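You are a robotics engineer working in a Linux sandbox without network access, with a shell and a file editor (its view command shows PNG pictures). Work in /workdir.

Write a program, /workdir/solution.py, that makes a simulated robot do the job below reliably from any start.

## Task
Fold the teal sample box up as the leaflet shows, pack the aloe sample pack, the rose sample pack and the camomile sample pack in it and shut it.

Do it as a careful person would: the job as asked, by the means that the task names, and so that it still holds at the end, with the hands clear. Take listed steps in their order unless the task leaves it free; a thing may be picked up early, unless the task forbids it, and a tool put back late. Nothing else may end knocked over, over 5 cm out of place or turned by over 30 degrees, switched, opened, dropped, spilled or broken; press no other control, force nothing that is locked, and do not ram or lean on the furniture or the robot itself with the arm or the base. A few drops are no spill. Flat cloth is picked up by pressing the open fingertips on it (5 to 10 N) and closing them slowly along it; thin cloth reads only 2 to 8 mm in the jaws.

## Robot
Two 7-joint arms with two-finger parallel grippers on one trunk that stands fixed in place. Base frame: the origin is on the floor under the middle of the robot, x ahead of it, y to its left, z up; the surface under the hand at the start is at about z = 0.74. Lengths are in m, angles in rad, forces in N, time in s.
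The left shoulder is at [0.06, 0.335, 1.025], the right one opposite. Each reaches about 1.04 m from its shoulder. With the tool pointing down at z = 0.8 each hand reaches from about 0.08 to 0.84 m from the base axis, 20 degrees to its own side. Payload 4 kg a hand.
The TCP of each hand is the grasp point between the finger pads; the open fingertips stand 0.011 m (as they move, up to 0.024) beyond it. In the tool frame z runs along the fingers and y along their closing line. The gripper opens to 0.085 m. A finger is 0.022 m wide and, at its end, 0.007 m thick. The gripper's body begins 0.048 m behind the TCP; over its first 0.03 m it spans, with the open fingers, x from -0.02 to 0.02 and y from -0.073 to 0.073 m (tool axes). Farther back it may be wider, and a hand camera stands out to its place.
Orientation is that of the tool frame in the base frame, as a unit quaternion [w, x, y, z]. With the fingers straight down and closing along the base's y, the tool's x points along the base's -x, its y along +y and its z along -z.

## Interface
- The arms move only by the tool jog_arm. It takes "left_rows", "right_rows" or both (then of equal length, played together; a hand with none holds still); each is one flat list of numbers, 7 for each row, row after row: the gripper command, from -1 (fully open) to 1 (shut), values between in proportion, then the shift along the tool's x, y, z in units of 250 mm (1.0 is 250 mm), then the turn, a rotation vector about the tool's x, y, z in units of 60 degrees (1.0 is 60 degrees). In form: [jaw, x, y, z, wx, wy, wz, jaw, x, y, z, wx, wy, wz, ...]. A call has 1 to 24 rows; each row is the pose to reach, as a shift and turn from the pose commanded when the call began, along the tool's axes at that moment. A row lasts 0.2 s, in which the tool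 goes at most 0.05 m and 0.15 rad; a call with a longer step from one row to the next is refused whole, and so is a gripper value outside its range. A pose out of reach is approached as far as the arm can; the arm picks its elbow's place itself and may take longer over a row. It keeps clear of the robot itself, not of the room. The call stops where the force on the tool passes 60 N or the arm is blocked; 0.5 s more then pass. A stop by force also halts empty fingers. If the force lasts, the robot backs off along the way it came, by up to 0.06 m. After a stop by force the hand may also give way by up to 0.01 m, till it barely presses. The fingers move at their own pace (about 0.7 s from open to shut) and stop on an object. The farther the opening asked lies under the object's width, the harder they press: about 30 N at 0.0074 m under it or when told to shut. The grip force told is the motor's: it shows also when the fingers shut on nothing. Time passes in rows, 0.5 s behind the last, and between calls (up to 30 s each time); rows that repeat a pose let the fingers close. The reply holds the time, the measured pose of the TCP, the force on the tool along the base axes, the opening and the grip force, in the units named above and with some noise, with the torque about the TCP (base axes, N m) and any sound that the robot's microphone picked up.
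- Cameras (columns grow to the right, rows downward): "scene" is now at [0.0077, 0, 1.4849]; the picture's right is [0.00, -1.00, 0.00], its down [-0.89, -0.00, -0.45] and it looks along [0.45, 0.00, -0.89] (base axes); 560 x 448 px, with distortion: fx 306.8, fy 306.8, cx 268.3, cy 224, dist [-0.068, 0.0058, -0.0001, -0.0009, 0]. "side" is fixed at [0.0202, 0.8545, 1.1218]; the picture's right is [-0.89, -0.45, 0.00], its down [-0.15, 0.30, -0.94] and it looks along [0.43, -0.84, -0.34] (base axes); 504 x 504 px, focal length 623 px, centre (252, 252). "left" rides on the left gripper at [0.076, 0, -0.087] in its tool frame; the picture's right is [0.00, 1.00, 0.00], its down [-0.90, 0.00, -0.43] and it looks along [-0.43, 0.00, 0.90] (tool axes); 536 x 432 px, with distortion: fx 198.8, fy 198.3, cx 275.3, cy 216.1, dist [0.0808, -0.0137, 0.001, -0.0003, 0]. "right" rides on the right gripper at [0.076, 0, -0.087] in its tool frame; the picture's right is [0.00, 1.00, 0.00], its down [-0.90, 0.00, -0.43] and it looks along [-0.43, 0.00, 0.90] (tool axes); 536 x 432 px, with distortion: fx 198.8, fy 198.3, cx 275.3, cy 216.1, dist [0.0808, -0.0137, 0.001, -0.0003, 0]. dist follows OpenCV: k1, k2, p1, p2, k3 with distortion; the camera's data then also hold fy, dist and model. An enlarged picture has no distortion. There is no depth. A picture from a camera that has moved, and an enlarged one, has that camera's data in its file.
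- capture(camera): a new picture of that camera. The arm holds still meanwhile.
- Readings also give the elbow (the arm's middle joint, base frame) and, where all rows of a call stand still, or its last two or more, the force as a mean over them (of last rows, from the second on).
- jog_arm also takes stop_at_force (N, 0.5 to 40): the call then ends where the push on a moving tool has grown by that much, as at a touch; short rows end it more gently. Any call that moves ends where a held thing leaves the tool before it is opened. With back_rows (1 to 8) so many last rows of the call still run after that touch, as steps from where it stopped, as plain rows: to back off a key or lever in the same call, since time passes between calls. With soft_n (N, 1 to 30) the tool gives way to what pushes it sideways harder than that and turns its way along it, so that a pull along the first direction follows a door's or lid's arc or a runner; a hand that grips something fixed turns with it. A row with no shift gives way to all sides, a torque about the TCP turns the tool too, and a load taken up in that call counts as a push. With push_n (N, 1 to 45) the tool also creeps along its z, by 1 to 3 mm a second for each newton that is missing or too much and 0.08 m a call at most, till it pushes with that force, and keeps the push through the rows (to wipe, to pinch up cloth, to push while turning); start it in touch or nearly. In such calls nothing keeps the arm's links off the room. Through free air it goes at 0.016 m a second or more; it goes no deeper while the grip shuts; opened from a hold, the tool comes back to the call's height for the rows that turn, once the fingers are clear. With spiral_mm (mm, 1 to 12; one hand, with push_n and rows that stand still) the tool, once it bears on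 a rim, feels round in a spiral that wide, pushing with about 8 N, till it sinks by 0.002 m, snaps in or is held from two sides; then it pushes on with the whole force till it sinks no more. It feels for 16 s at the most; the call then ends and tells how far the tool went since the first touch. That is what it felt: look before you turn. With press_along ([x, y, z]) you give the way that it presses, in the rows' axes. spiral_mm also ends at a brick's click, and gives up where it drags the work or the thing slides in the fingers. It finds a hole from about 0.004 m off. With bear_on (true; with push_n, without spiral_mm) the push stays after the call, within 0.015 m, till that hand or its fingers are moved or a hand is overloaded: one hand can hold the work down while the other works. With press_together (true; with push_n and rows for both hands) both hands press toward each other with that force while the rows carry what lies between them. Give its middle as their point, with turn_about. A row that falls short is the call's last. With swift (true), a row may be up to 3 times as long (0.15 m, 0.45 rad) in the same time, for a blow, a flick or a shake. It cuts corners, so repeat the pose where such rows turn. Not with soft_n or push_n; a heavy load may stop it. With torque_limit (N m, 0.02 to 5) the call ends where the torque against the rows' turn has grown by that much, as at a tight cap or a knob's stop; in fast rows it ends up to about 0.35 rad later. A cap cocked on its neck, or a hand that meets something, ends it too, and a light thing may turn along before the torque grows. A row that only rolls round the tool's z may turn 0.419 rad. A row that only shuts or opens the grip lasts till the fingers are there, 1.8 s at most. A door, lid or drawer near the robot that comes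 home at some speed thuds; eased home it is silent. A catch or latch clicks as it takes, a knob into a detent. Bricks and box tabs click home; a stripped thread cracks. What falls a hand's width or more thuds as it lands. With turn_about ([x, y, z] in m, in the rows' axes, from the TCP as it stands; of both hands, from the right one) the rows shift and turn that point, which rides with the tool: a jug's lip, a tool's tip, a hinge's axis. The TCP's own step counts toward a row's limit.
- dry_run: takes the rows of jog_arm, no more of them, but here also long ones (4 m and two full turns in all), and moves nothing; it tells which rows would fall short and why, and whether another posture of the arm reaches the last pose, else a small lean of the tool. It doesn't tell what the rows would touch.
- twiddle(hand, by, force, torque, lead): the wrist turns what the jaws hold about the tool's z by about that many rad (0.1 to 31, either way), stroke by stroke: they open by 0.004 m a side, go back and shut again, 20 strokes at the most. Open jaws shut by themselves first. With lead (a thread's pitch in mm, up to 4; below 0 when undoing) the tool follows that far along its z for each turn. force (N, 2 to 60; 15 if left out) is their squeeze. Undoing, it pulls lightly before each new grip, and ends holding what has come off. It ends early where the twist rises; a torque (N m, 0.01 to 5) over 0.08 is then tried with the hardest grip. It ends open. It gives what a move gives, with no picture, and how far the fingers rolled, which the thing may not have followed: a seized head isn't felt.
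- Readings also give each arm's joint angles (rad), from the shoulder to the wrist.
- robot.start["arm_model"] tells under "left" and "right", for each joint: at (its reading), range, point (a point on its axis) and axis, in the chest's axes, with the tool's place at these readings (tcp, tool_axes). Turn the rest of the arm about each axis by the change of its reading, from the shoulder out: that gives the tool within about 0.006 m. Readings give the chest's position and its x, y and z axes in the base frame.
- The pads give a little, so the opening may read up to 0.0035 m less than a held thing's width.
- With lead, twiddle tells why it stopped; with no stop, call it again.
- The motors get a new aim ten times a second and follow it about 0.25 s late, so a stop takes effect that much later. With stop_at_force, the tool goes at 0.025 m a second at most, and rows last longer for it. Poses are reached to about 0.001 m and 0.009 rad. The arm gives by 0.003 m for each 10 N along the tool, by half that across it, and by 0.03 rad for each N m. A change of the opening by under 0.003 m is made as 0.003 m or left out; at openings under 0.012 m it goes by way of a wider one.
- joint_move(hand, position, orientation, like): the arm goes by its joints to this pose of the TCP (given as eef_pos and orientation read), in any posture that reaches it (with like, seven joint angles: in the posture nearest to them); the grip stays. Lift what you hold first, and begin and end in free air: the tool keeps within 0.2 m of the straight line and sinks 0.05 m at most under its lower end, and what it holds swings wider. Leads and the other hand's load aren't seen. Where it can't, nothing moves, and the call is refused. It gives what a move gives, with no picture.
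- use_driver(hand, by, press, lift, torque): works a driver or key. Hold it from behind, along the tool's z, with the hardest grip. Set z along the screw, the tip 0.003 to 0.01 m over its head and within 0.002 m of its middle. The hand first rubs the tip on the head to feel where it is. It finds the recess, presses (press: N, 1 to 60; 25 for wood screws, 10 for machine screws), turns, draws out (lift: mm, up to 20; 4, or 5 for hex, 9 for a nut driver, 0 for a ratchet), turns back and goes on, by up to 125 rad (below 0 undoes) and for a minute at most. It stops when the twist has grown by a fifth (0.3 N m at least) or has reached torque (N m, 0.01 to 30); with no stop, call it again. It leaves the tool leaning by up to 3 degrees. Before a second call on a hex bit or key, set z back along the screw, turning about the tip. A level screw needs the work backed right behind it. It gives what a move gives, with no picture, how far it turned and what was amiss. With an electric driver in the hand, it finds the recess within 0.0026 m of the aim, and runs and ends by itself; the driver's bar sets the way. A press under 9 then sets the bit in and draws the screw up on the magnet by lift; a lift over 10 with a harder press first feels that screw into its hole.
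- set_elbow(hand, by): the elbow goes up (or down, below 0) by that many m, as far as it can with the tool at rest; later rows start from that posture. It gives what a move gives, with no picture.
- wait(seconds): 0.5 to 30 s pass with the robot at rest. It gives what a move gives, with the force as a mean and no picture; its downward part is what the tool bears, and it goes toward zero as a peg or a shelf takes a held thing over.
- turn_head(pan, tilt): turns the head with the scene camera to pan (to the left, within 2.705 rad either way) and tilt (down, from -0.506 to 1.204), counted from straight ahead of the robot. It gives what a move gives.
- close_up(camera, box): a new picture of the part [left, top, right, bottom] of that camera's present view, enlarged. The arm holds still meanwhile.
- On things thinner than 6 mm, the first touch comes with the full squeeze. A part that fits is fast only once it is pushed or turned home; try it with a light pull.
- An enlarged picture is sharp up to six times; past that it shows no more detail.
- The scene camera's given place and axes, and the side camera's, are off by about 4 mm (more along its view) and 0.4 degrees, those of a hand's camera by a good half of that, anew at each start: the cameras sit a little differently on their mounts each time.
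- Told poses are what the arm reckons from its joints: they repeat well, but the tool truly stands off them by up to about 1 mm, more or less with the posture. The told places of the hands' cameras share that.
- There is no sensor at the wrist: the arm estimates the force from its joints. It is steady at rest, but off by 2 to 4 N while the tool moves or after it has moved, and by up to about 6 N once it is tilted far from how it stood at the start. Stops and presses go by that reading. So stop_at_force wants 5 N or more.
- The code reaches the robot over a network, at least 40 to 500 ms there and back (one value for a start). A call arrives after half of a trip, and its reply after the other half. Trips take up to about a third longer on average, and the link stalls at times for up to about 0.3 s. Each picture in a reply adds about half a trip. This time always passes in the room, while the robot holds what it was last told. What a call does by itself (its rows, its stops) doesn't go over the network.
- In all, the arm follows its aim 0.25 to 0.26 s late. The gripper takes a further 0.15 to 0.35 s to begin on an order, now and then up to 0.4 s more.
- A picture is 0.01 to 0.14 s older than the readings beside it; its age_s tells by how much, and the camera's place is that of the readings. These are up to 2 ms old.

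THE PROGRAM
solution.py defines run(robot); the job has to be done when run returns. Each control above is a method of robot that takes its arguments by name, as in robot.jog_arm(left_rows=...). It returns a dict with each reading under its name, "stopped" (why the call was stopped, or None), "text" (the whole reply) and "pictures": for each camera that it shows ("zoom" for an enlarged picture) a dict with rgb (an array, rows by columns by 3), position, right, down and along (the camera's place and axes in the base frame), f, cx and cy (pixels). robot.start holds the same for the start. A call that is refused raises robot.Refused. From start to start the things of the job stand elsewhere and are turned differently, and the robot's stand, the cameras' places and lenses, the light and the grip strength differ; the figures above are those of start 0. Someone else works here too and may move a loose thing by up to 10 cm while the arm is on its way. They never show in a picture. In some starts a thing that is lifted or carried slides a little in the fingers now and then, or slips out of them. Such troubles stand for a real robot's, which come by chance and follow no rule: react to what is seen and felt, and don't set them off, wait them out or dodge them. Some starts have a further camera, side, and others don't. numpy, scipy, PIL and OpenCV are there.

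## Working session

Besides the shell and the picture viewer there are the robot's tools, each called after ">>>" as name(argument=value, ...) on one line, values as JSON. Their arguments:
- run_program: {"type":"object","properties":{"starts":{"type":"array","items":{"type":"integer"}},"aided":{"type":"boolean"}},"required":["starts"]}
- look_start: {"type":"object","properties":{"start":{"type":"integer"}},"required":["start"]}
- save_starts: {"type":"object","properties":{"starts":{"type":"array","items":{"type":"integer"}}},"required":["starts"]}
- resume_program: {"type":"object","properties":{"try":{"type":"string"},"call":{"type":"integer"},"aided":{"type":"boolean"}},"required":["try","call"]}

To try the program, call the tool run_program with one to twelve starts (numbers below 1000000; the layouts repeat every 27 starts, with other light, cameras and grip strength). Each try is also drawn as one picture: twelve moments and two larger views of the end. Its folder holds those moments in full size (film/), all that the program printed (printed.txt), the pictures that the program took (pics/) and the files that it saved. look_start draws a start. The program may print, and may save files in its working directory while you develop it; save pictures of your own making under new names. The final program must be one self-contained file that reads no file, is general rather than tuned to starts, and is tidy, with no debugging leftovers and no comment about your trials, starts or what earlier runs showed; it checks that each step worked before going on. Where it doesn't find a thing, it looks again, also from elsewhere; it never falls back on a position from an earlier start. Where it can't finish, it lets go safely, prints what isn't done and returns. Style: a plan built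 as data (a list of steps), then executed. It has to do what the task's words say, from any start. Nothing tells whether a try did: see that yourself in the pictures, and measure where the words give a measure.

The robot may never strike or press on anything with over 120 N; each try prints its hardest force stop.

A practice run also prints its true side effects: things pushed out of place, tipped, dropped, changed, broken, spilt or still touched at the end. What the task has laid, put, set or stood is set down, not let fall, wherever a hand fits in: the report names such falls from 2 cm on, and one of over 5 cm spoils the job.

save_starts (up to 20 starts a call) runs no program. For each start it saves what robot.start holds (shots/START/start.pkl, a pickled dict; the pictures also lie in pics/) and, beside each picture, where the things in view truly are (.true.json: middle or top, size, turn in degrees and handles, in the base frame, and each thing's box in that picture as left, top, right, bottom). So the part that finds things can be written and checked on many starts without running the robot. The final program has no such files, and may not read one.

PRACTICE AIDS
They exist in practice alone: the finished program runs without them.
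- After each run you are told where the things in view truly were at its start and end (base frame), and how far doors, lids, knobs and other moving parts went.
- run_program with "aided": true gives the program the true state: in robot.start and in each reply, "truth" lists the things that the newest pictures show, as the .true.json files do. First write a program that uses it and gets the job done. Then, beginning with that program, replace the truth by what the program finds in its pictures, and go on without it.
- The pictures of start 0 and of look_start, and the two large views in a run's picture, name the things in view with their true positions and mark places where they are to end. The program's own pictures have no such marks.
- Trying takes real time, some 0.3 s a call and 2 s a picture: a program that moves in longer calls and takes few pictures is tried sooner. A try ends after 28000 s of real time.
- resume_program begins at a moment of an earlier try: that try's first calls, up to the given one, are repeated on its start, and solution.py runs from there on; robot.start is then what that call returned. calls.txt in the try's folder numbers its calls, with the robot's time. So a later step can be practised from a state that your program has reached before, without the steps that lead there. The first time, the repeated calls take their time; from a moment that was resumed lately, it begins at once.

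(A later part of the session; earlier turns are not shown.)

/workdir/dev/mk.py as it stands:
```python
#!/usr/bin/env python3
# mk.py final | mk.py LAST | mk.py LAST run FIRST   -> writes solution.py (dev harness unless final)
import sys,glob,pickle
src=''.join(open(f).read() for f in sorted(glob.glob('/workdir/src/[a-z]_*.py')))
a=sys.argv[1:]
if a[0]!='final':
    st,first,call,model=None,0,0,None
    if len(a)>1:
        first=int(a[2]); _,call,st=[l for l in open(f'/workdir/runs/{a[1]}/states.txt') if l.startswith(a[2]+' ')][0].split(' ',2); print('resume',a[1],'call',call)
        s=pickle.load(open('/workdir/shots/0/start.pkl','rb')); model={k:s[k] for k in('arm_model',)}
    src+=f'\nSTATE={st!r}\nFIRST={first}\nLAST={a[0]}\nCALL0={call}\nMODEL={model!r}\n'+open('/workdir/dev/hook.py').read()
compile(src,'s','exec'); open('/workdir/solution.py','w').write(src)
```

>>> run_program(starts=[24,3,20], aided=true)

```text
start 24: the program ran to its end; ended at 203 s after 99 calls; force stops 0; side effects: none; picture: runs/033_start24/film.png
truly, at the start (base frame, m): teal sample box middle [0.353, 0.048, 0.741], turned -26.0 degrees; aloe sample pack middle [0.264, -0.233, 0.752], turned -111.0 degrees; teal sample box inside top [0.354, 0.05, 0.743], turned -26.0 degrees; rose sample pack middle [0.405, -0.225, 0.752], turned -88.0 degrees; camomile sample pack middle [0.534, -0.215, 0.752], turned -108.0 degrees; sample box leaflet middle [0.718, 0.127, 0.873], turned -100.0 degrees; teal sample box right back ear middle [0.514, 0.094, 0.741], turned to 0.0 degrees (shut 90.0, open 0.0); teal sample box right side middle [0.467, -0.006, 0.741], turned to 0.0 degrees (shut 90.0, open 0.0); teal sample box right lid wing middle [0.553, 0.197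, 0.741], turned to 0.0 degrees (shut 90.0, open 0.0); teal sample box back wall middle [0.401, 0.148, 0.741], turned to -0.0 degrees (shut 90.0, open 0.0); teal sample box lid middle [0.447, 0.244, 0.741], turned to 0.0 degrees (shut 90.0, open 0.0); teal sample box right front ear middle [0.418, -0.108, 0.741], turned to -0.0 degrees (shut 90.0, open 0.0); teal sample box front wall middle [0.305, -0.052, 0.741], turned to -0.0 degrees (shut 90.0, open 0.0); teal sample box lid flap middle [0.49, 0.336, 0.741], turned to 0.0 degrees (shut 90.0, open 0.0); teal sample box left back ear middle [0.287, 0.202, 0.741], turned to 0.0 degrees (shut 90.0, open 0.0); teal sample box wall top middle [0.293, -0.078, 0.741], turned to -0.0 degrees (shut 90.0, open 0.0)
truly, at the end (base frame, m): teal sample box middle [0.339, 0.121, 0.742], turned -1.0 degrees; aloe sample pack middle [0.264, -0.233, 0.752], turned -111.0 degrees; teal sample box inside top [0.339, 0.123, 0.743], turned -1.0 degrees; rose sample pack middle [0.405, -0.225, 0.752], turned -88.0 degrees; camomile sample pack middle [0.534, -0.215, 0.752], turned -108.0 degrees; teal sample box lid flap middle [0.347, 0.44, 0.742], turned to 0.3 degrees (shut 90.0, open 0.0); teal sample box right lid wing middle [0.46, 0.339, 0.742], turned to 0.3 degrees (shut 90.0, open 0.0); teal sample box lid middle [0.344, 0.339, 0.741], turned to 0.0 degrees (shut 90.0, open 0.0); teal sample box inner wall middle [0.335, -0.045, 0.742], turned to -0.0 degrees (shut 90.0, open 0.0); teal sample box right front ear middle [0.462, 0.006, 0.742], turned to 0.0 degrees (shut 90.0, open 0.0); teal sample box wall top middle [0.336, -0.018, 0.742], turned to -0.0 degrees (shut 90.0, open 0.0); teal sample box front wall middle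 [0.337, 0.01, 0.742], turned to 0.1 degrees (shut 90.0, open 0.0); teal sample box right back ear middle [0.468, 0.229, 0.742], turned to 0.0 degrees (shut 90.0, open 0.0); teal sample box back wall middle [0.342, 0.233, 0.741], turned to -0.0 degrees (shut 90.0, open 0.0); teal sample box left lid wing middle [0.228, 0.345, 0.742], turned to 0.1 degrees (shut 90.0, open 0.0); teal sample box left front ear middle [0.218, 0.02, 0.768], turned to -42.4 degrees (shut 90.0, open 0.0)
truly, parts that move: teal sample box right back ear turns from 90 (shut) to 0 (open) degrees: 0 at the start, 0 to 0 on the way, 0 at the end; teal sample box right side turns from 90 (shut) to 0 (open) degrees: 0 at the start, 0 to 1.4 on the way, 1.3 at the end; teal sample box right lid wing turns from 90 (shut) to 0 (open) degrees: 0 at the start, 0 to 0.4 on the way, 0.3 at the end; teal sample box back wall turns from 90 (shut) to 0 (open) degrees: -0 at the start, -0 to -0 on the way, -0 at the end; teal sample box lid turns from 90 (shut) to 0 (open) degrees: 0 at the start, 0 to 0 on the way, 0 at the end; teal sample box right front ear turns from 90 (shut) to 0 (open) degrees: -0 at the start, -0 to -0 on the way, 0 at the end; teal sample box front wall turns from 90 (shut) to 0 (open) degrees: -0 at the start, -0 to 0.3 on the way, 0.1 at the end; teal sample box lid flap turns from 90 (shut) to 0 (open) degrees: 0 at the start, 0 to 0.3 on the way, 0.3 at the end
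Could not slide the blank to the bench's edge: left hand out of reach, approached as far as the arm can: row 1 (row 1: joint 4 at its end (1 is at the shoulder); short by 0.003 m and 0.017 rad)
Not right yet: fold the near side up
Not right yet: fold the near side up
Not right yet: fold the near side up
Not right yet: fold the near side up
NOT DONE 2 fold the near side up

start 3: the program ran to its end; ended at 71 s after 31 calls; force stops 0; side effects: none; picture: runs/033_start3/film.png
truly, at the start (base frame, m): teal sample box middle [0.511, 0.306, 0.741], turned 25.0 degrees; aloe sample pack middle [0.348, -0.114, 0.752], turned -91.0 degrees; teal sample box inside top [0.51, 0.308, 0.743], turned 25.0 degrees; rose sample pack middle [0.433, -0.08, 0.752], turned -70.0 degrees; camomile sample pack middle [0.597, 0.004, 0.752], turned -125.0 degrees; teal sample box back wall middle [0.464, 0.407, 0.741], turned to -0.0 degrees (shut 90.0, open 0.0); teal sample box right back ear middle [0.579, 0.459, 0.741], turned to 0.0 degrees (shut 90.0, open 0.0); teal sample box left back ear middle [0.35, 0.354, 0.741], turned to 0.0 degrees (shut 90.0, open 0.0); teal sample box lid middle [0.42, 0.503, 0.741], turned to 0.0 degrees (shut 90.0, open 0.0); teal sample box right side middle [0.626, 0.359, 0.741], turned to 0.0 degrees (shut 90.0, open 0.0); teal sample box left side middle [0.396, 0.253, 0.741], turned to 0.0 degrees (shut 90.0, open 0.0); teal sample box left front ear middle [0.444, 0.151, 0.741], turned to -0.0 degrees (shut 90.0, open 0.0); teal sample box right lid wing middle [0.524, 0.555, 0.741], turned to 0.0 degrees (shut 90.0, open 0.0); teal sample box left lid wing middle [0.313, 0.457, 0.741], turned to 0.0 degrees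 (shut 90.0, open 0.0); teal sample box front wall middle [0.558, 0.205, 0.741], turned to -0.0 degrees (shut 90.0, open 0.0); teal sample box wall top middle [0.569, 0.18, 0.741], turned to -0.0 degrees (shut 90.0, open 0.0)
truly, at the end (base frame, m): teal sample box middle [0.511, 0.306, 0.741], turned 25.0 degrees; aloe sample pack middle [0.348, -0.114, 0.752], turned -91.0 degrees; teal sample box inside top [0.51, 0.308, 0.743], turned 25.0 degrees; rose sample pack middle [0.433, -0.08, 0.752], turned -70.0 degrees; camomile sample pack middle [0.597, 0.004, 0.752], turned -125.0 degrees; teal sample box front wall middle [0.558, 0.205, 0.741], turned to -0.0 degrees (shut 90.0, open 0.0); teal sample box wall top middle [0.569, 0.18, 0.741], turned to -0.0 degrees (shut 90.0, open 0.0); teal sample box inner wall middle [0.581, 0.155, 0.741], turned to -0.0 degrees (shut 90.0, open 0.0); teal sample box right front ear middle [0.673, 0.257, 0.741], turned to -0.0 degrees (shut 90.0, open 0.0); teal sample box left front ear middle [0.444, 0.151, 0.741], turned to -0.0 degrees (shut 90.0, open 0.0); teal sample box right side middle [0.626, 0.359, 0.741], turned to 0.0 degrees (shut 90.0, open 0.0); teal sample box left side middle [0.396, 0.253, 0.741], turned to 0.0 degrees (shut 90.0, open 0.0); teal sample box lid flap middle [0.377, 0.595, 0.741], turned to 0.0 degrees (shut 90.0, open 0.0); sample box leaflet middle [0.826, 0.222, 0.873], turned -103.0 degrees; teal sample box lid middle [0.42, 0.503, 0.741], turned to 0.0 degrees (shut 90.0, open 0.0); teal sample box right lid wing middle [0.524, 0.555, 0.741], turned to 0.0 degrees (shut 90.0, open 0.0)
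truly, parts that move: teal sample box back wall turns from 90 (shut) to 0 (open) degrees: -0 at the start, -0 to -0 on the way, -0 at the end; teal sample box right back ear turns from 90 (shut) to 0 (open) degrees: 0 at the start, 0 to 0 on the way, 0 at the end; teal sample box left back ear turns from 90 (shut) to 0 (open) degrees: 0 at the start, 0 to 0 on the way, 0 at the end; teal sample box lid turns from 90 (shut) to 0 (open) degrees: 0 at the start, 0 to 0 on the way, 0 at the end; teal sample box right side turns from 90 (shut) to 0 (open) degrees: 0 at the start, 0 to 0 on the way, 0 at the end; teal sample box left side turns from 90 (shut) to 0 (open) degrees: 0 at the start, 0 to 0 on the way, 0 at the end; teal sample box left front ear turns from 90 (shut) to 0 (open) degrees: -0 at the start, -0 to -0 on the way, -0 at the end; teal sample box right lid wing turns from 90 (shut) to 0 (open) degrees: 0 at the start, 0 to 0 on the way, 0 at the end
Could not slide the blank to the bench's edge: right hand out of reach, approached as far as the arm can: row 6 (row 6: joint 4 at its end (1 is at the shoulder); short by 0.011 m and 0.017 rad)
The right hand could not draw right back: right hand out of reach, approached as far as the arm can: row 6 (row 6: joint 4 at its end (1 is at the shoulder); short by 0.011 m and 0.0 rad)
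Could not slide the blank to the bench's edge: right hand out of reach, approached as far as the arm can: row 4 (row 4: joint 4 at its end (1 is at the shoulder); short by 0.015 m and 0.017 rad)
The right hand could not draw right back: right hand out of reach, approached as far as the arm can: row 5 (row 5: joint 4 at its end (1 is at the shoulder); short by 0.012 m and 0.0 rad)
Could not slide the blank to the bench's edge: right hand out of reach, approached as far as the arm can: row 4 (row 4: joint 4 at its end (1 is at the shoulder); short by 0.017 m and 0.017 rad)
The right hand could not draw right back: right hand out of reach, approached as far as the arm can: row 5 (row 5: joint 4 at its end (1 is at the shoulder); short by 0.012 m and 0.0 rad)
Could not slide the blank to the bench's edge: right hand out of reach, approached as far as the arm can: row 4 (row 4: joint 4 at its end (1 is at the shoulder); short by 0.018 m and 0.017 rad)
The right hand could not draw right back: right hand out of reach, approached as far as the arm can: row 5 (row 5: joint 4 at its end (1 is at the shoulder); short by 0.012 m and 0.0 rad)
The right hand could not draw right back: right hand out of reach, approached as far as the arm can: row 4 (row 4: joint 4 at its end (1 is at the shoulder); short by 0.012 m and 0.0 rad)
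NOT DONE 1 slide the blank to the bench's edge

start 20: the program ran to its end; ended at 126 s after 87 calls; force stops 0; side effects: none; picture: runs/033_start20/film.png
truly, at the start (base frame, m): teal sample box middle [0.571, 0.116, 0.741], turned -23.0 degrees; aloe sample pack middle [0.476, -0.241, 0.752], turned -92.0 degrees; teal sample box inside top [0.572, 0.118, 0.743], turned -23.0 degrees; rose sample pack middle [0.561, -0.184, 0.752], turned -96.0 degrees; camomile sample pack middle [0.726, -0.132, 0.752], turned -76.0 degrees; teal sample box left back ear middle [0.499, 0.268, 0.741], turned to 0.0 degrees (shut 90.0, open 0.0); teal sample box left side middle [0.455, 0.166, 0.741], turned to 0.0 degrees (shut 90.0, open 0.0); teal sample box back wall middle [0.615, 0.219, 0.741], turned to -0.0 degrees (shut 90.0, open 0.0); teal sample box left lid wing middle [0.552, 0.365, 0.741], turned to 0.0 degrees (shut 90.0, open 0.0); teal sample box left front ear middle [0.411, 0.063, 0.741], turned to -0.0 degrees (shut 90.0, open 0.0); teal sample box lid middle [0.657, 0.316, 0.741], turned to 0.0 degrees (shut 90.0, open 0.0); teal sample box front wall middle [0.527, 0.014, 0.741], turned to -0.0 degrees (shut 90.0, open 0.0); teal sample box wall top middle [0.517, -0.012, 0.741], turned to -0.0 degrees (shut 90.0, open 0.0); teal sample box right back ear middle [0.731, 0.168, 0.741], turned to 0.0 degrees (shut 90.0, open 0.0); teal sample box right side middle [0.687, 0.067, 0.741], turned to 0.0 degrees (shut 90.0, open 0.0); teal sample box inner wall middle [0.506, -0.037, 0.741], turned to -0.0 degrees (shut 90.0, open 0.0)
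truly, at the end (base frame, m): teal sample box middle [0.49, 0.121, 0.742], turned -1.0 degrees; aloe sample pack middle [0.476, -0.241, 0.752], turned -92.0 degrees; teal sample box inside top [0.49, 0.122, 0.743], turned -1.0 degrees; rose sample pack middle [0.561, -0.184, 0.752], turned -96.0 degrees; camomile sample pack middle [0.726, -0.132, 0.752], turned -76.0 degrees; teal sample box lid flap middle [0.496, 0.439, 0.742], turned to 0.0 degrees (shut 90.0, open 0.0); teal sample box left lid wing middle [0.378, 0.343, 0.742], turned to 0.0 degrees (shut 90.0, open 0.0); teal sample box inner wall middle [0.486, -0.046, 0.742], turned to -0.0 degrees (shut 90.0, open 0.0); teal sample box lid middle [0.494, 0.338, 0.741], turned to 0.0 degrees (shut 90.0, open 0.0); teal sample box left front ear middle [0.369, 0.018, 0.768], turned to -41.1 degrees (shut 90.0, open 0.0); teal sample box wall top middle [0.487, -0.019, 0.742], turned to -0.0 degrees (shut 90.0, open 0.0); teal sample box front wall middle [0.487, 0.009, 0.742], turned to 0.4 degrees (shut 90.0, open 0.0); teal sample box left back ear middle [0.374, 0.227, 0.767], turned to -41.1 degrees (shut 90.0, open 0.0); teal sample box right lid wing middle [0.61, 0.339, 0.742], turned to 0.6 degrees (shut 90.0, open 0.0); teal sample box back wall middle [0.492, 0.232, 0.741], turned to -0.0 degrees (shut 90.0, open 0.0); teal sample box right front ear middle [0.613, 0.006, 0.742], turned to 0.0 degrees (shut 90.0, open 0.0)
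truly, parts that move: teal sample box left back ear turns from 90 (shut) to 0 (open) degrees: 0 at the start, -74.9 to 0 on the way, -41.1 at the end; teal sample box left side turns from 90 (shut) to 0 (open) degrees: 0 at the start, 0 to 159.8 on the way, 95.1 at the end; teal sample box back wall turns from 90 (shut) to 0 (open) degrees: -0 at the start, -0 to -0 on the way, -0 at the end; teal sample box left lid wing turns from 90 (shut) to 0 (open) degrees: 0 at the start, 0 to 0 on the way, 0 at the end; teal sample box left front ear turns from 90 (shut) to 0 (open) degrees: -0 at the start, -74.9 to -0 on the way, -41.1 at the end; teal sample box lid turns from 90 (shut) to 0 (open) degrees: 0 at the start, 0 to 0 on the way, 0 at the end; teal sample box front wall turns from 90 (shut) to 0 (open) degrees: -0 at the start, -0 to 0.8 on the way, 0.4 at the end; teal sample box wall top turns from 90 (shut) to 0 (open) degrees: -0 at the start, -0 to -0 on the way, -0 at the end
Not right yet: fold the near side up
Not right yet: fold the near side up
Not right yet: fold the near side up
Not right yet: fold the near side up
NOT DONE 2 fold the near side up
```

```bash
cd /workdir && ls && wc -l src/*.py dev/hook.py dev/mk.py
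```

```text
dev
pics
runs
shots
solution.py
src
start0
   57 src/a_head.py
  117 src/b_card.py
  198 src/c_see.py
   23 src/d_body.py
   89 src/e_pose.py
  149 src/f_cell.py
  105 src/g_hold.py
  249 src/h_fold.py
  118 src/i_lid.py
  210 src/j_pack.py
   72 dev/hook.py
   12 dev/mk.py
 1399 total
```

```bash
cd /workdir && cat src/a_head.py src/b_card.py src/c_see.py
```

```text
"""Folds the teal sample box as the leaflet shows, packs the three sample packs and shuts it.

Lengths are in mm and angles in degrees. The room frame is the robot's base frame with z = 0 on the bench.
The box frame has its origin under the middle of the box's floor, X towards the far side wall, Y towards the lid.
"""
import re
from collections import namedtuple

import cv2
import numpy as np
from scipy.optimize import least_squares
from scipy.spatial.transform import Rotation

BENCH = np.array([0.0, 0.0, 740.0])
HANDS = ("left", "right")
SIDES = {"near": -1, "far": 1}


class Failed(Exception):
    """A step did not do what it should."""


def sin(a):
    return np.sin(np.radians(a))


def cos(a):
    return np.cos(np.radians(a))


def heading(x, y):
    return float(np.degrees(np.arctan2(y, x)))


def spin(axis, a):
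    return cv2.Rodrigues(np.radians(a) * np.array(axis, float))[0]


def rx(a):
    return spin((1, 0, 0), a)


def ry(a):
    return spin((0, 1, 0), a)


def rz(a):
    return spin((0, 0, 1), a)


def unit(v):
    return v / np.maximum(np.linalg.norm(v, axis=-1, keepdims=True), 1e-9)


def in_room(position):
    return np.array(position, float) * 1000 - BENCH


# ---------------------------------------------------------------- the card

HALF = 1.5
SIDE_X, EAR_Y, WING_X = 101.6, 83.2, 97.0
FRONT_Y, BACK_Y, LID_Y, FLAP_Y = -86.4, 86.6, 135.8, 298.8
WALL, LID = LID_Y - BACK_Y, FLAP_Y - LID_Y

Panel = namedtuple("Panel", "parent outline normals cuts")


def panel(parent, outline, cuts):
    """A convex panel of the flat blank. Its last edge is its hinge; cuts lists the edges that are cut."""
    outline = np.array([(x, y, HALF) for x, y in outline])
    normals = unit(np.cross(np.roll(outline, -1, 0) - outline, (0, 0, 1)))
    return Panel(parent, outline, normals * np.sign((outline[0] - outline.mean(0)) @ normals[0]), cuts)


def strip(parent, y0, y1, x0, x1, cuts=(0, 2)):
    return panel(parent, [(x0, y0), (x1, y1), (-x1, y1), (-x0, y0)], cuts)


def blank():
    panels = {
        "floor": strip(None, FRONT_Y, BACK_Y, SIDE_X, SIDE_X, ()),
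        "front wall": strip("floor", FRONT_Y, -135.3, 102, 102),
        "wall top": strip("front wall", -135.3, -142.1, 99, 99),
        "inner wall": strip("wall top", -142.1, -189, 99, 96, (0, 1, 2)),
        "back wall": strip("floor", BACK_Y, LID_Y, 102, 102),
        "lid": strip("back wall", LID_Y, FLAP_Y, WING_X, WING_X, ()),
        "flap": strip("lid", FLAP_Y, 339, 92, 80.5, (0, 1, 2)),
    }
    for side, s in SIDES.items():
        for name, parent, outline, cuts in (
                ("side", "floor", [(SIDE_X, -EAR_Y), (150.5, -EAR_Y), (150.5, EAR_Y), (SIDE_X, EAR_Y)], (1,)),
                ("front ear", side + " side",
                 [(148.5, -EAR_Y), (148.5, -123), (138.5, -143), (104.5, -143), (104.5, -EAR_Y)], range(4)),
                ("back ear", side + " side",
                 [(148.5, EAR_Y), (148.5, 120), (138.5, 140), (104.5, 140), (104.5, EAR_Y)], range(4)),
                ("wing", "lid", [(WING_X, 291), (137.5, 276), (137.5, 186), (129, 168), (117, 153), (107, 145),
                                 (WING_X, 141.5)], range(6))):
            panels[f"{side} {name}"] = panel(parent, [(s * x, y) for x, y in outline], cuts)
    return panels


PANELS = blank()
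PLACE = ("x", "y", "yaw")


def panel_poses(card):
    """Turn and shift of each panel. card holds the box's place (PLACE) and each panel's fold angle."""
    poses = {"floor": (rz(card["yaw"]), np.array([card["x"], card["y"], 0.0]))}
    for name, p in PANELS.items():
        if p.parent:
            turn, shift = poses[p.parent]
            dx, dy, _ = p.normals[-1]
            fold = spin((-dy, dx, 0), card[name])
            poses[name] = (turn @ fold, turn @ (p.outline[0] - fold @ p.outline[0]) + shift)
    return poses


def carried_by(name):
    """A panel and all that fold with it."""
    return [name] + [n for child, p in PANELS.items() if p.parent == name for n in carried_by(child)]


def cast(poses, eye, rays):
    """How far each ray from the eye goes till it meets one of these panels, and whether it sees teal there."""
    depth, teal = np.full(len(rays), np.inf), np.zeros(len(rays), bool)
    for name, (turn, shift) in poses.items():
        p = PANELS[name]
        normals = np.vstack([p.normals, (0, 0, 1), (0, 0, -1)])
        room = np.r_[(p.outline * p.normals).sum(1), 2 * HALF, 0] - normals @ ((eye - shift) @ turn)
        slope = normals @ turn.T @ rays.T + 1e-12
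        reach = room[:, None] / slope
        entries = np.where(slope < 0, reach, -np.inf)
        entry = entries.max(0)
        hit = (entry < np.where(slope > 0, reach, np.inf).min(0)) & (entry < depth)
        depth[hit], teal[hit] = entry[hit], ~np.isin(entries[:, hit].argmax(0), list(p.cuts))
    return depth, teal


Marks = namedtuple("Marks", "panel point along outward")


def select(marks, keep):
    return Marks(*(column[keep] for column in marks))


def placed(poses, panels, points):
    turns, shifts = (np.array(column)[panels] for column in zip(*poses.values()))
    return np.einsum("nij,nj->ni", turns, points) + shifts


def borders(card, view, spacing=5):
    """Points on the panels' edges at which this view should show the teal ending."""
    poses, eye, rows = panel_poses(card), view.eye(), []
    for index, (name, (turn, shift)) in enumerate(poses.items()):
        p, local_eye = PANELS[name], (eye - shift) @ turn
        face = np.array([0, 0, HALF * np.sign(local_eye[2] - HALF)])
        for k, (a, b) in enumerate(zip(p.outline, np.roll(p.outline, -1, 0))):
            sight, count = unit(local_eye - (a + b) / 2), int(np.linalg.norm(b - a) / spacing)
            bare = k in p.cuts and sight @ p.normals[k] > 0.5
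            if abs(sight[2]) > 0.08:
                rows += [(index, a + (b - a) * (i + 0.5) / count + face, unit(b - a), p.normals[k], bare)
                         for i in range(count)]
    *marks, bare = (np.array(column) for column in zip(*rows))
    marks = Marks(*marks)
    points = placed(poses, marks.panel, marks.point)
    along, outward = (placed(poses, marks.panel, marks.point + v) - points for v in (marks.along, marks.outward))
    across = unit(np.cross(along, points - eye))
    across *= np.sign((across * outward).sum(1))[:, None]
    within, beside, beyond = (cast(poses, eye, unit(points + offset - eye))[0] - np.linalg.norm(points - eye, axis=1)
                              for offset in (-outward, 2.5 * across, 6 * across))
    shown, alone = (within > -2) & (beside > -2), np.isinf(beside) & np.isinf(beyond)
    return select(marks, shown & (alone | bare & (view.grain(points) < 1.3)) & view.shows(points))


# ---------------------------------------------------------------- seeing

MOUNT_DOUBT = {"scene": np.array([4, 4, 7, 0.4, 0.4, 0.4]), "left": np.array([2.5, 2.5, 4, 0.25, 0.25, 0.25])}
MOUNT_DOUBT["right"] = MOUNT_DOUBT["left"]


class View:
    """A picture and its camera. mounts holds each camera's error of place and turn, body the robot as balls."""

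    def __init__(self, camera, picture, mounts, body):
        self.camera, self.mounts, self.body = camera, mounts, body
        self.rgb = np.asarray(picture["rgb"], np.float32)
        self.size = np.array(self.rgb.shape[1::-1])
        self.position = in_room(picture["position"])
        self.axes = np.array([picture[k] for k in ("right", "down", "along")], float)
        self.focal = np.array([picture["f"], picture.get("fy", picture["f"])])
        self.centre = np.array([picture["cx"], picture["cy"]]) - 0.5
        self.dist = np.array(picture.get("dist", np.zeros(5)), float)
        r, g, b = cv2.split(cv2.GaussianBlur(self.rgb, (0, 0), 0.6))
        self.teal = np.clip(((np.minimum(g, b) - r) / (g + 25) - 0.08) / 0.25, 0, 1)
        self.hue, self.saturation, self.value = cv2.split(cv2.cvtColor(cv2.merge([r, g, b]) / 255, cv2.COLOR_RGB2HSV))
        brown = (abs(self.hue - 30) < 14) & (self.saturation > 0.22) & (self.value > 0.3)
        self.wood_hue = np.median(self.hue[brown]) if brown.any() else 33
        self.wood = ((abs(self.hue - self.wood_hue) < 8) & (self.saturation > 0.22) & (self.value > 0.3)).astype(np.float32)

    def eye(self):
        return self.position + self.mounts[self.camera][:3] @ self.axes

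    def grain(self, points):
        """The size of a pixel at these points."""
        return (points - self.position) @ self.axes[2] / self.focal[0]

    def project(self, points):
        local = (points - self.eye()) @ (spin(self.mounts[self.camera][3:], 1) @ self.axes).T
        x, y = (np.clip(local[..., k] / np.maximum(local[..., 2], 1), -2, 2) for k in (0, 1))
        k1, k2, p1, p2, k3 = self.dist
        rr = np.minimum(x * x + y * y, 3.5)
        bulge = 1 + rr * (k1 + rr * (k2 + rr * k3))
        return np.stack([x * bulge + 2 * p1 * x * y + p2 * (rr + 2 * x * x),
                         y * bulge + p1 * (rr + 2 * y * y) + 2 * p2 * x * y], -1) * self.focal + self.centre

    def shows(self, points):
        """Which points lie in the picture and are not hidden by the robot."""
        pixels, rays = self.project(points), unit(points - self.eye())
        clear = ((pixels > 4) & (pixels < self.size - 5)).all(-1)
        for centre, radius in self.body:
            offset = centre - self.eye()
            depth = rays @ offset
            clear &= (offset @ offset - depth ** 2 > radius ** 2) | (depth < 0)
        return clear

    @staticmethod
    def sample(image, pixels):
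        return cv2.remap(image, pixels.astype(np.float32), None, cv2.INTER_LINEAR)

    def from_above(self, image, centre, reach, cell, height=0.0):
        """The image laid on a level plane; rows run along y, columns along x. Also gives each cell's place."""
        steps = np.arange(-reach, reach + cell / 2, cell)
        grid = np.dstack([*np.meshgrid(centre[0] + steps, centre[1] + steps), np.full((len(steps),) * 2, height)])
        return self.sample(image.astype(np.float32), self.project(grid)), grid

    def shadow(self, points):
        """Where on the bench these points appear to lie."""
        rays = points - self.eye()
        return (self.eye() - rays * self.eye()[2] / rays[:, 2:])[:, :2]


def search_card(view, card, reach, turns):
    """The place, within reach and these turns of the expected one, at which the card's shape fits best."""
    cell, span, best = 4, 480, (-np.inf, card)
    teal, _ = view.from_above(view.teal - view.wood, (card["x"], card["y"]), reach + span, cell)
    for turn in turns:
        trial, shape = dict(card, yaw=card["yaw"] + turn), np.zeros((2 * span // cell + 1,) * 2, np.float32)
        for name, (matrix, shift) in panel_poses(trial).items():
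            shadow = view.shadow(PANELS[name].outline @ matrix.T + shift) - (card["x"], card["y"])
            cv2.fillConvexPoly(shape, np.round((shadow + span) / cell).astype(np.int32), 1)
        _, score, _, (column, row) = cv2.minMaxLoc(cv2.matchTemplate(teal, shape, cv2.TM_CCORR))
        if score > best[0]:
            best = (score, dict(trial, x=card["x"] - reach + column * cell, y=card["y"] - reach + row * cell))
    return best[1]


def find_borders(view, card, reach):
    """Looks within reach of each expected border for the true one: marks, pixels, normals, share found."""
    marks, poses = borders(card, view), panel_poses(card)
    if not len(marks.panel):
        return marks, np.zeros((0, 2)), np.zeros((0, 2)), 0.0
    points = placed(poses, marks.panel, marks.point)
    pixels = view.project(points)
    along, outward = (view.project(placed(poses, marks.panel, marks.point + v)) - pixels
                      for v in (marks.along, marks.outward))
    normals = unit(along[:, ::-1] * (1, -1))
    normals *= np.sign((normals * outward).sum(1))[:, None]
    width = np.ceil(max(reach / np.median(view.grain(points)), 1.5))
    steps = np.arange(-width - 2, width + 2.1, 0.25)
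    profile = view.sample(view.teal, pixels[:, None] + steps[:, None] * normals[:, None])
    inner, outer, steps = profile[:, 2:-14], profile[:, 14:-2], steps[8:-8]
    level = (inner + outer) / 2
    drops = (inner - outer > 0.5) & (profile[:, 8:-8] >= level) & (profile[:, 9:-7] < level + 0.05)
    nearest = np.where(drops, abs(steps), np.inf).argmin(1)
    found = drops.any(1)
    pixels = pixels + (steps[nearest, None] + 0.125) * normals
    return select(marks, found), pixels[found], normals[found], found.mean()


def fit_card(views, card, doubts, reaches=(8, 5, 3, 1.5), calibrate=False):
    """Fits the values named in doubts, and with calibrate the cameras' mounts, to the borders in the views.

    Gives the card and the share of the expected borders that the worst view shows where the fit puts them.
    """
    names, mounts = list(doubts), views[0].mounts
    cameras = sorted({view.camera for view in views}) if calibrate else []
    prior = np.r_[[card[name] for name in names], np.zeros(6 * len(cameras))]
    doubt = np.concatenate([list(doubts.values())] + [MOUNT_DOUBT[camera] for camera in cameras])

    def adopt(values):
        mounts.update(zip(cameras, values[len(names):].reshape(-1, 6).copy()))
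        return {**card, **dict(zip(names, values))}

    def errors(values, matches):
        poses = panel_poses(adopt(values))
        misses = np.concatenate([((view.project(placed(poses, marks.panel, marks.point)) - pixels) * normals).sum(1)
                                 for view, (marks, pixels, normals, _) in zip(views, matches)])
        return np.r_[np.sign(misses) * np.sqrt(np.log1p(misses ** 2)), (values - prior) / doubt]

    values = np.concatenate([prior[:len(names)]] + [mounts[camera] for camera in cameras])
    for reach in reaches:
        matches = [find_borders(view, adopt(values), reach) for view in views]
        values = least_squares(errors, values, args=(matches,), x_scale="jac", max_nfev=12, xtol=1e-4, ftol=1e-4).x
    return adopt(values), min(find_borders(view, adopt(values), 1.5)[3] for view in views)


def corners(card, names=PANELS):
    poses = panel_poses(card)
    return np.vstack([PANELS[name].outline @ poses[name][0].T + poses[name][1] for name in names])


def swept(card, name, low, high):
    """Corners of the space that a panel, with all it carries, takes between two fold angles."""
    return np.vstack([corners({**card, name: angle}, carried_by(name)) for angle in np.linspace(low, high, 5)])


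def measure_fold(view, card, name, low, high):
    """The fold angle between low and high at which the drawn card is most like the picture."""
    eye, shadow, moving = view.eye(), view.shadow(swept(card, name, low, high)), carried_by(name)
    first, last = shadow.min(0) - 5, shadow.max(0) + 5
    seen, grid = view.from_above(view.teal, (first + last) / 2, (last - first).max() / 2,
                                 np.sqrt((last - first).prod() / 20000))
    seen, grid = seen.ravel(), grid.reshape(-1, 3)
    keep = ((grid[:, :2] > first) & (grid[:, :2] < last)).all(1) & view.shows(grid)
    seen, rays = seen[keep], unit(grid[keep] - eye)
    depth, teal = cast({n: pose for n, pose in panel_poses(card).items() if n not in moving}, eye, rays)

    def unlikeness(angle):
        poses = panel_poses({**card, name: angle})
        own_depth, own_teal = cast({n: poses[n] for n in moving}, eye, rays)
        return abs(np.where(own_depth < depth, own_teal, teal) - seen).sum()

    rough = min(np.arange(low, high + 1, 3.0), key=unlikeness)
    return min(rough + np.arange(-2, 2.1, 0.5), key=unlikeness)


def find_bench_edge(views, card):
    """The bench's front edge as (x at y = 0, heading of its normal), or None."""
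    across, along, best = np.arange(card["x"] - 380, card["x"] - 50), np.arange(-350, 450, 8) + card["y"], (0.3, None)
    for angle in np.arange(-10, 10.1, 0.5):
        grid = np.dstack([*np.meshgrid(across, along), np.zeros((len(along), len(across)))]) @ rz(angle).T
        bench = sum(view.sample(view.wood, view.project(grid)) for view in views)
        known = sum(view.sample(1 - view.teal, view.project(grid)) for view in views)
        rise = np.convolve(bench.sum(0) / (known.sum(0) + 5), [1] * 8 + [-1] * 8, "valid") / 8
        if rise.max() > best[0]:
            best = (rise.max(), (across[rise.argmax() + 9] / cos(angle), angle))
    return best[1]


Pack = namedtuple("Pack", "centre heading outline")
PACK_HUES = {"aloe": (45, 112), "rose": (-85, -24), "camomile": (9, 38)}


def find_pack(view, name, centre, reach, height=16.0):
    """The patch of a pack's size and colour (hues counted from the wood's) near centre, or None."""
    low, high = PACK_HUES[name]
    hue = (view.hue - view.wood_hue + 180) % 360 - 180
    coloured = (hue > low) & (hue < high) & (view.value > 0.3) & (view.saturation > (0.42 if name == "camomile" else 0.16))
    mask, grid = view.from_above(coloured, centre, reach, 1.0, height)
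    mask = cv2.morphologyEx((mask > 0.5).astype(np.uint8), cv2.MORPH_OPEN, np.ones((3, 3)))
    mask = cv2.morphologyEx(mask, cv2.MORPH_CLOSE, np.ones((7, 7)))
    found = []
    for contour in cv2.findContours(mask, cv2.RETR_EXTERNAL, cv2.CHAIN_APPROX_SIMPLE)[0]:
        hull = cv2.convexHull(contour)
        middle, sides, angle = cv2.minAreaRect(hull)
        misfit = abs(max(sides) - 100) + abs(min(sides) - 52)
        if misfit < 40 and cv2.contourArea(contour) > 1500:
            outline = cv2.boxPoints((middle, sides, angle)) + grid[0, 0, :2]
            found.append((misfit, Pack(outline.mean(0), angle + (90 if sides[1] > sides[0] else 0), outline)))
    return min(found, key=lambda item: item[0])[1] if found else None
```

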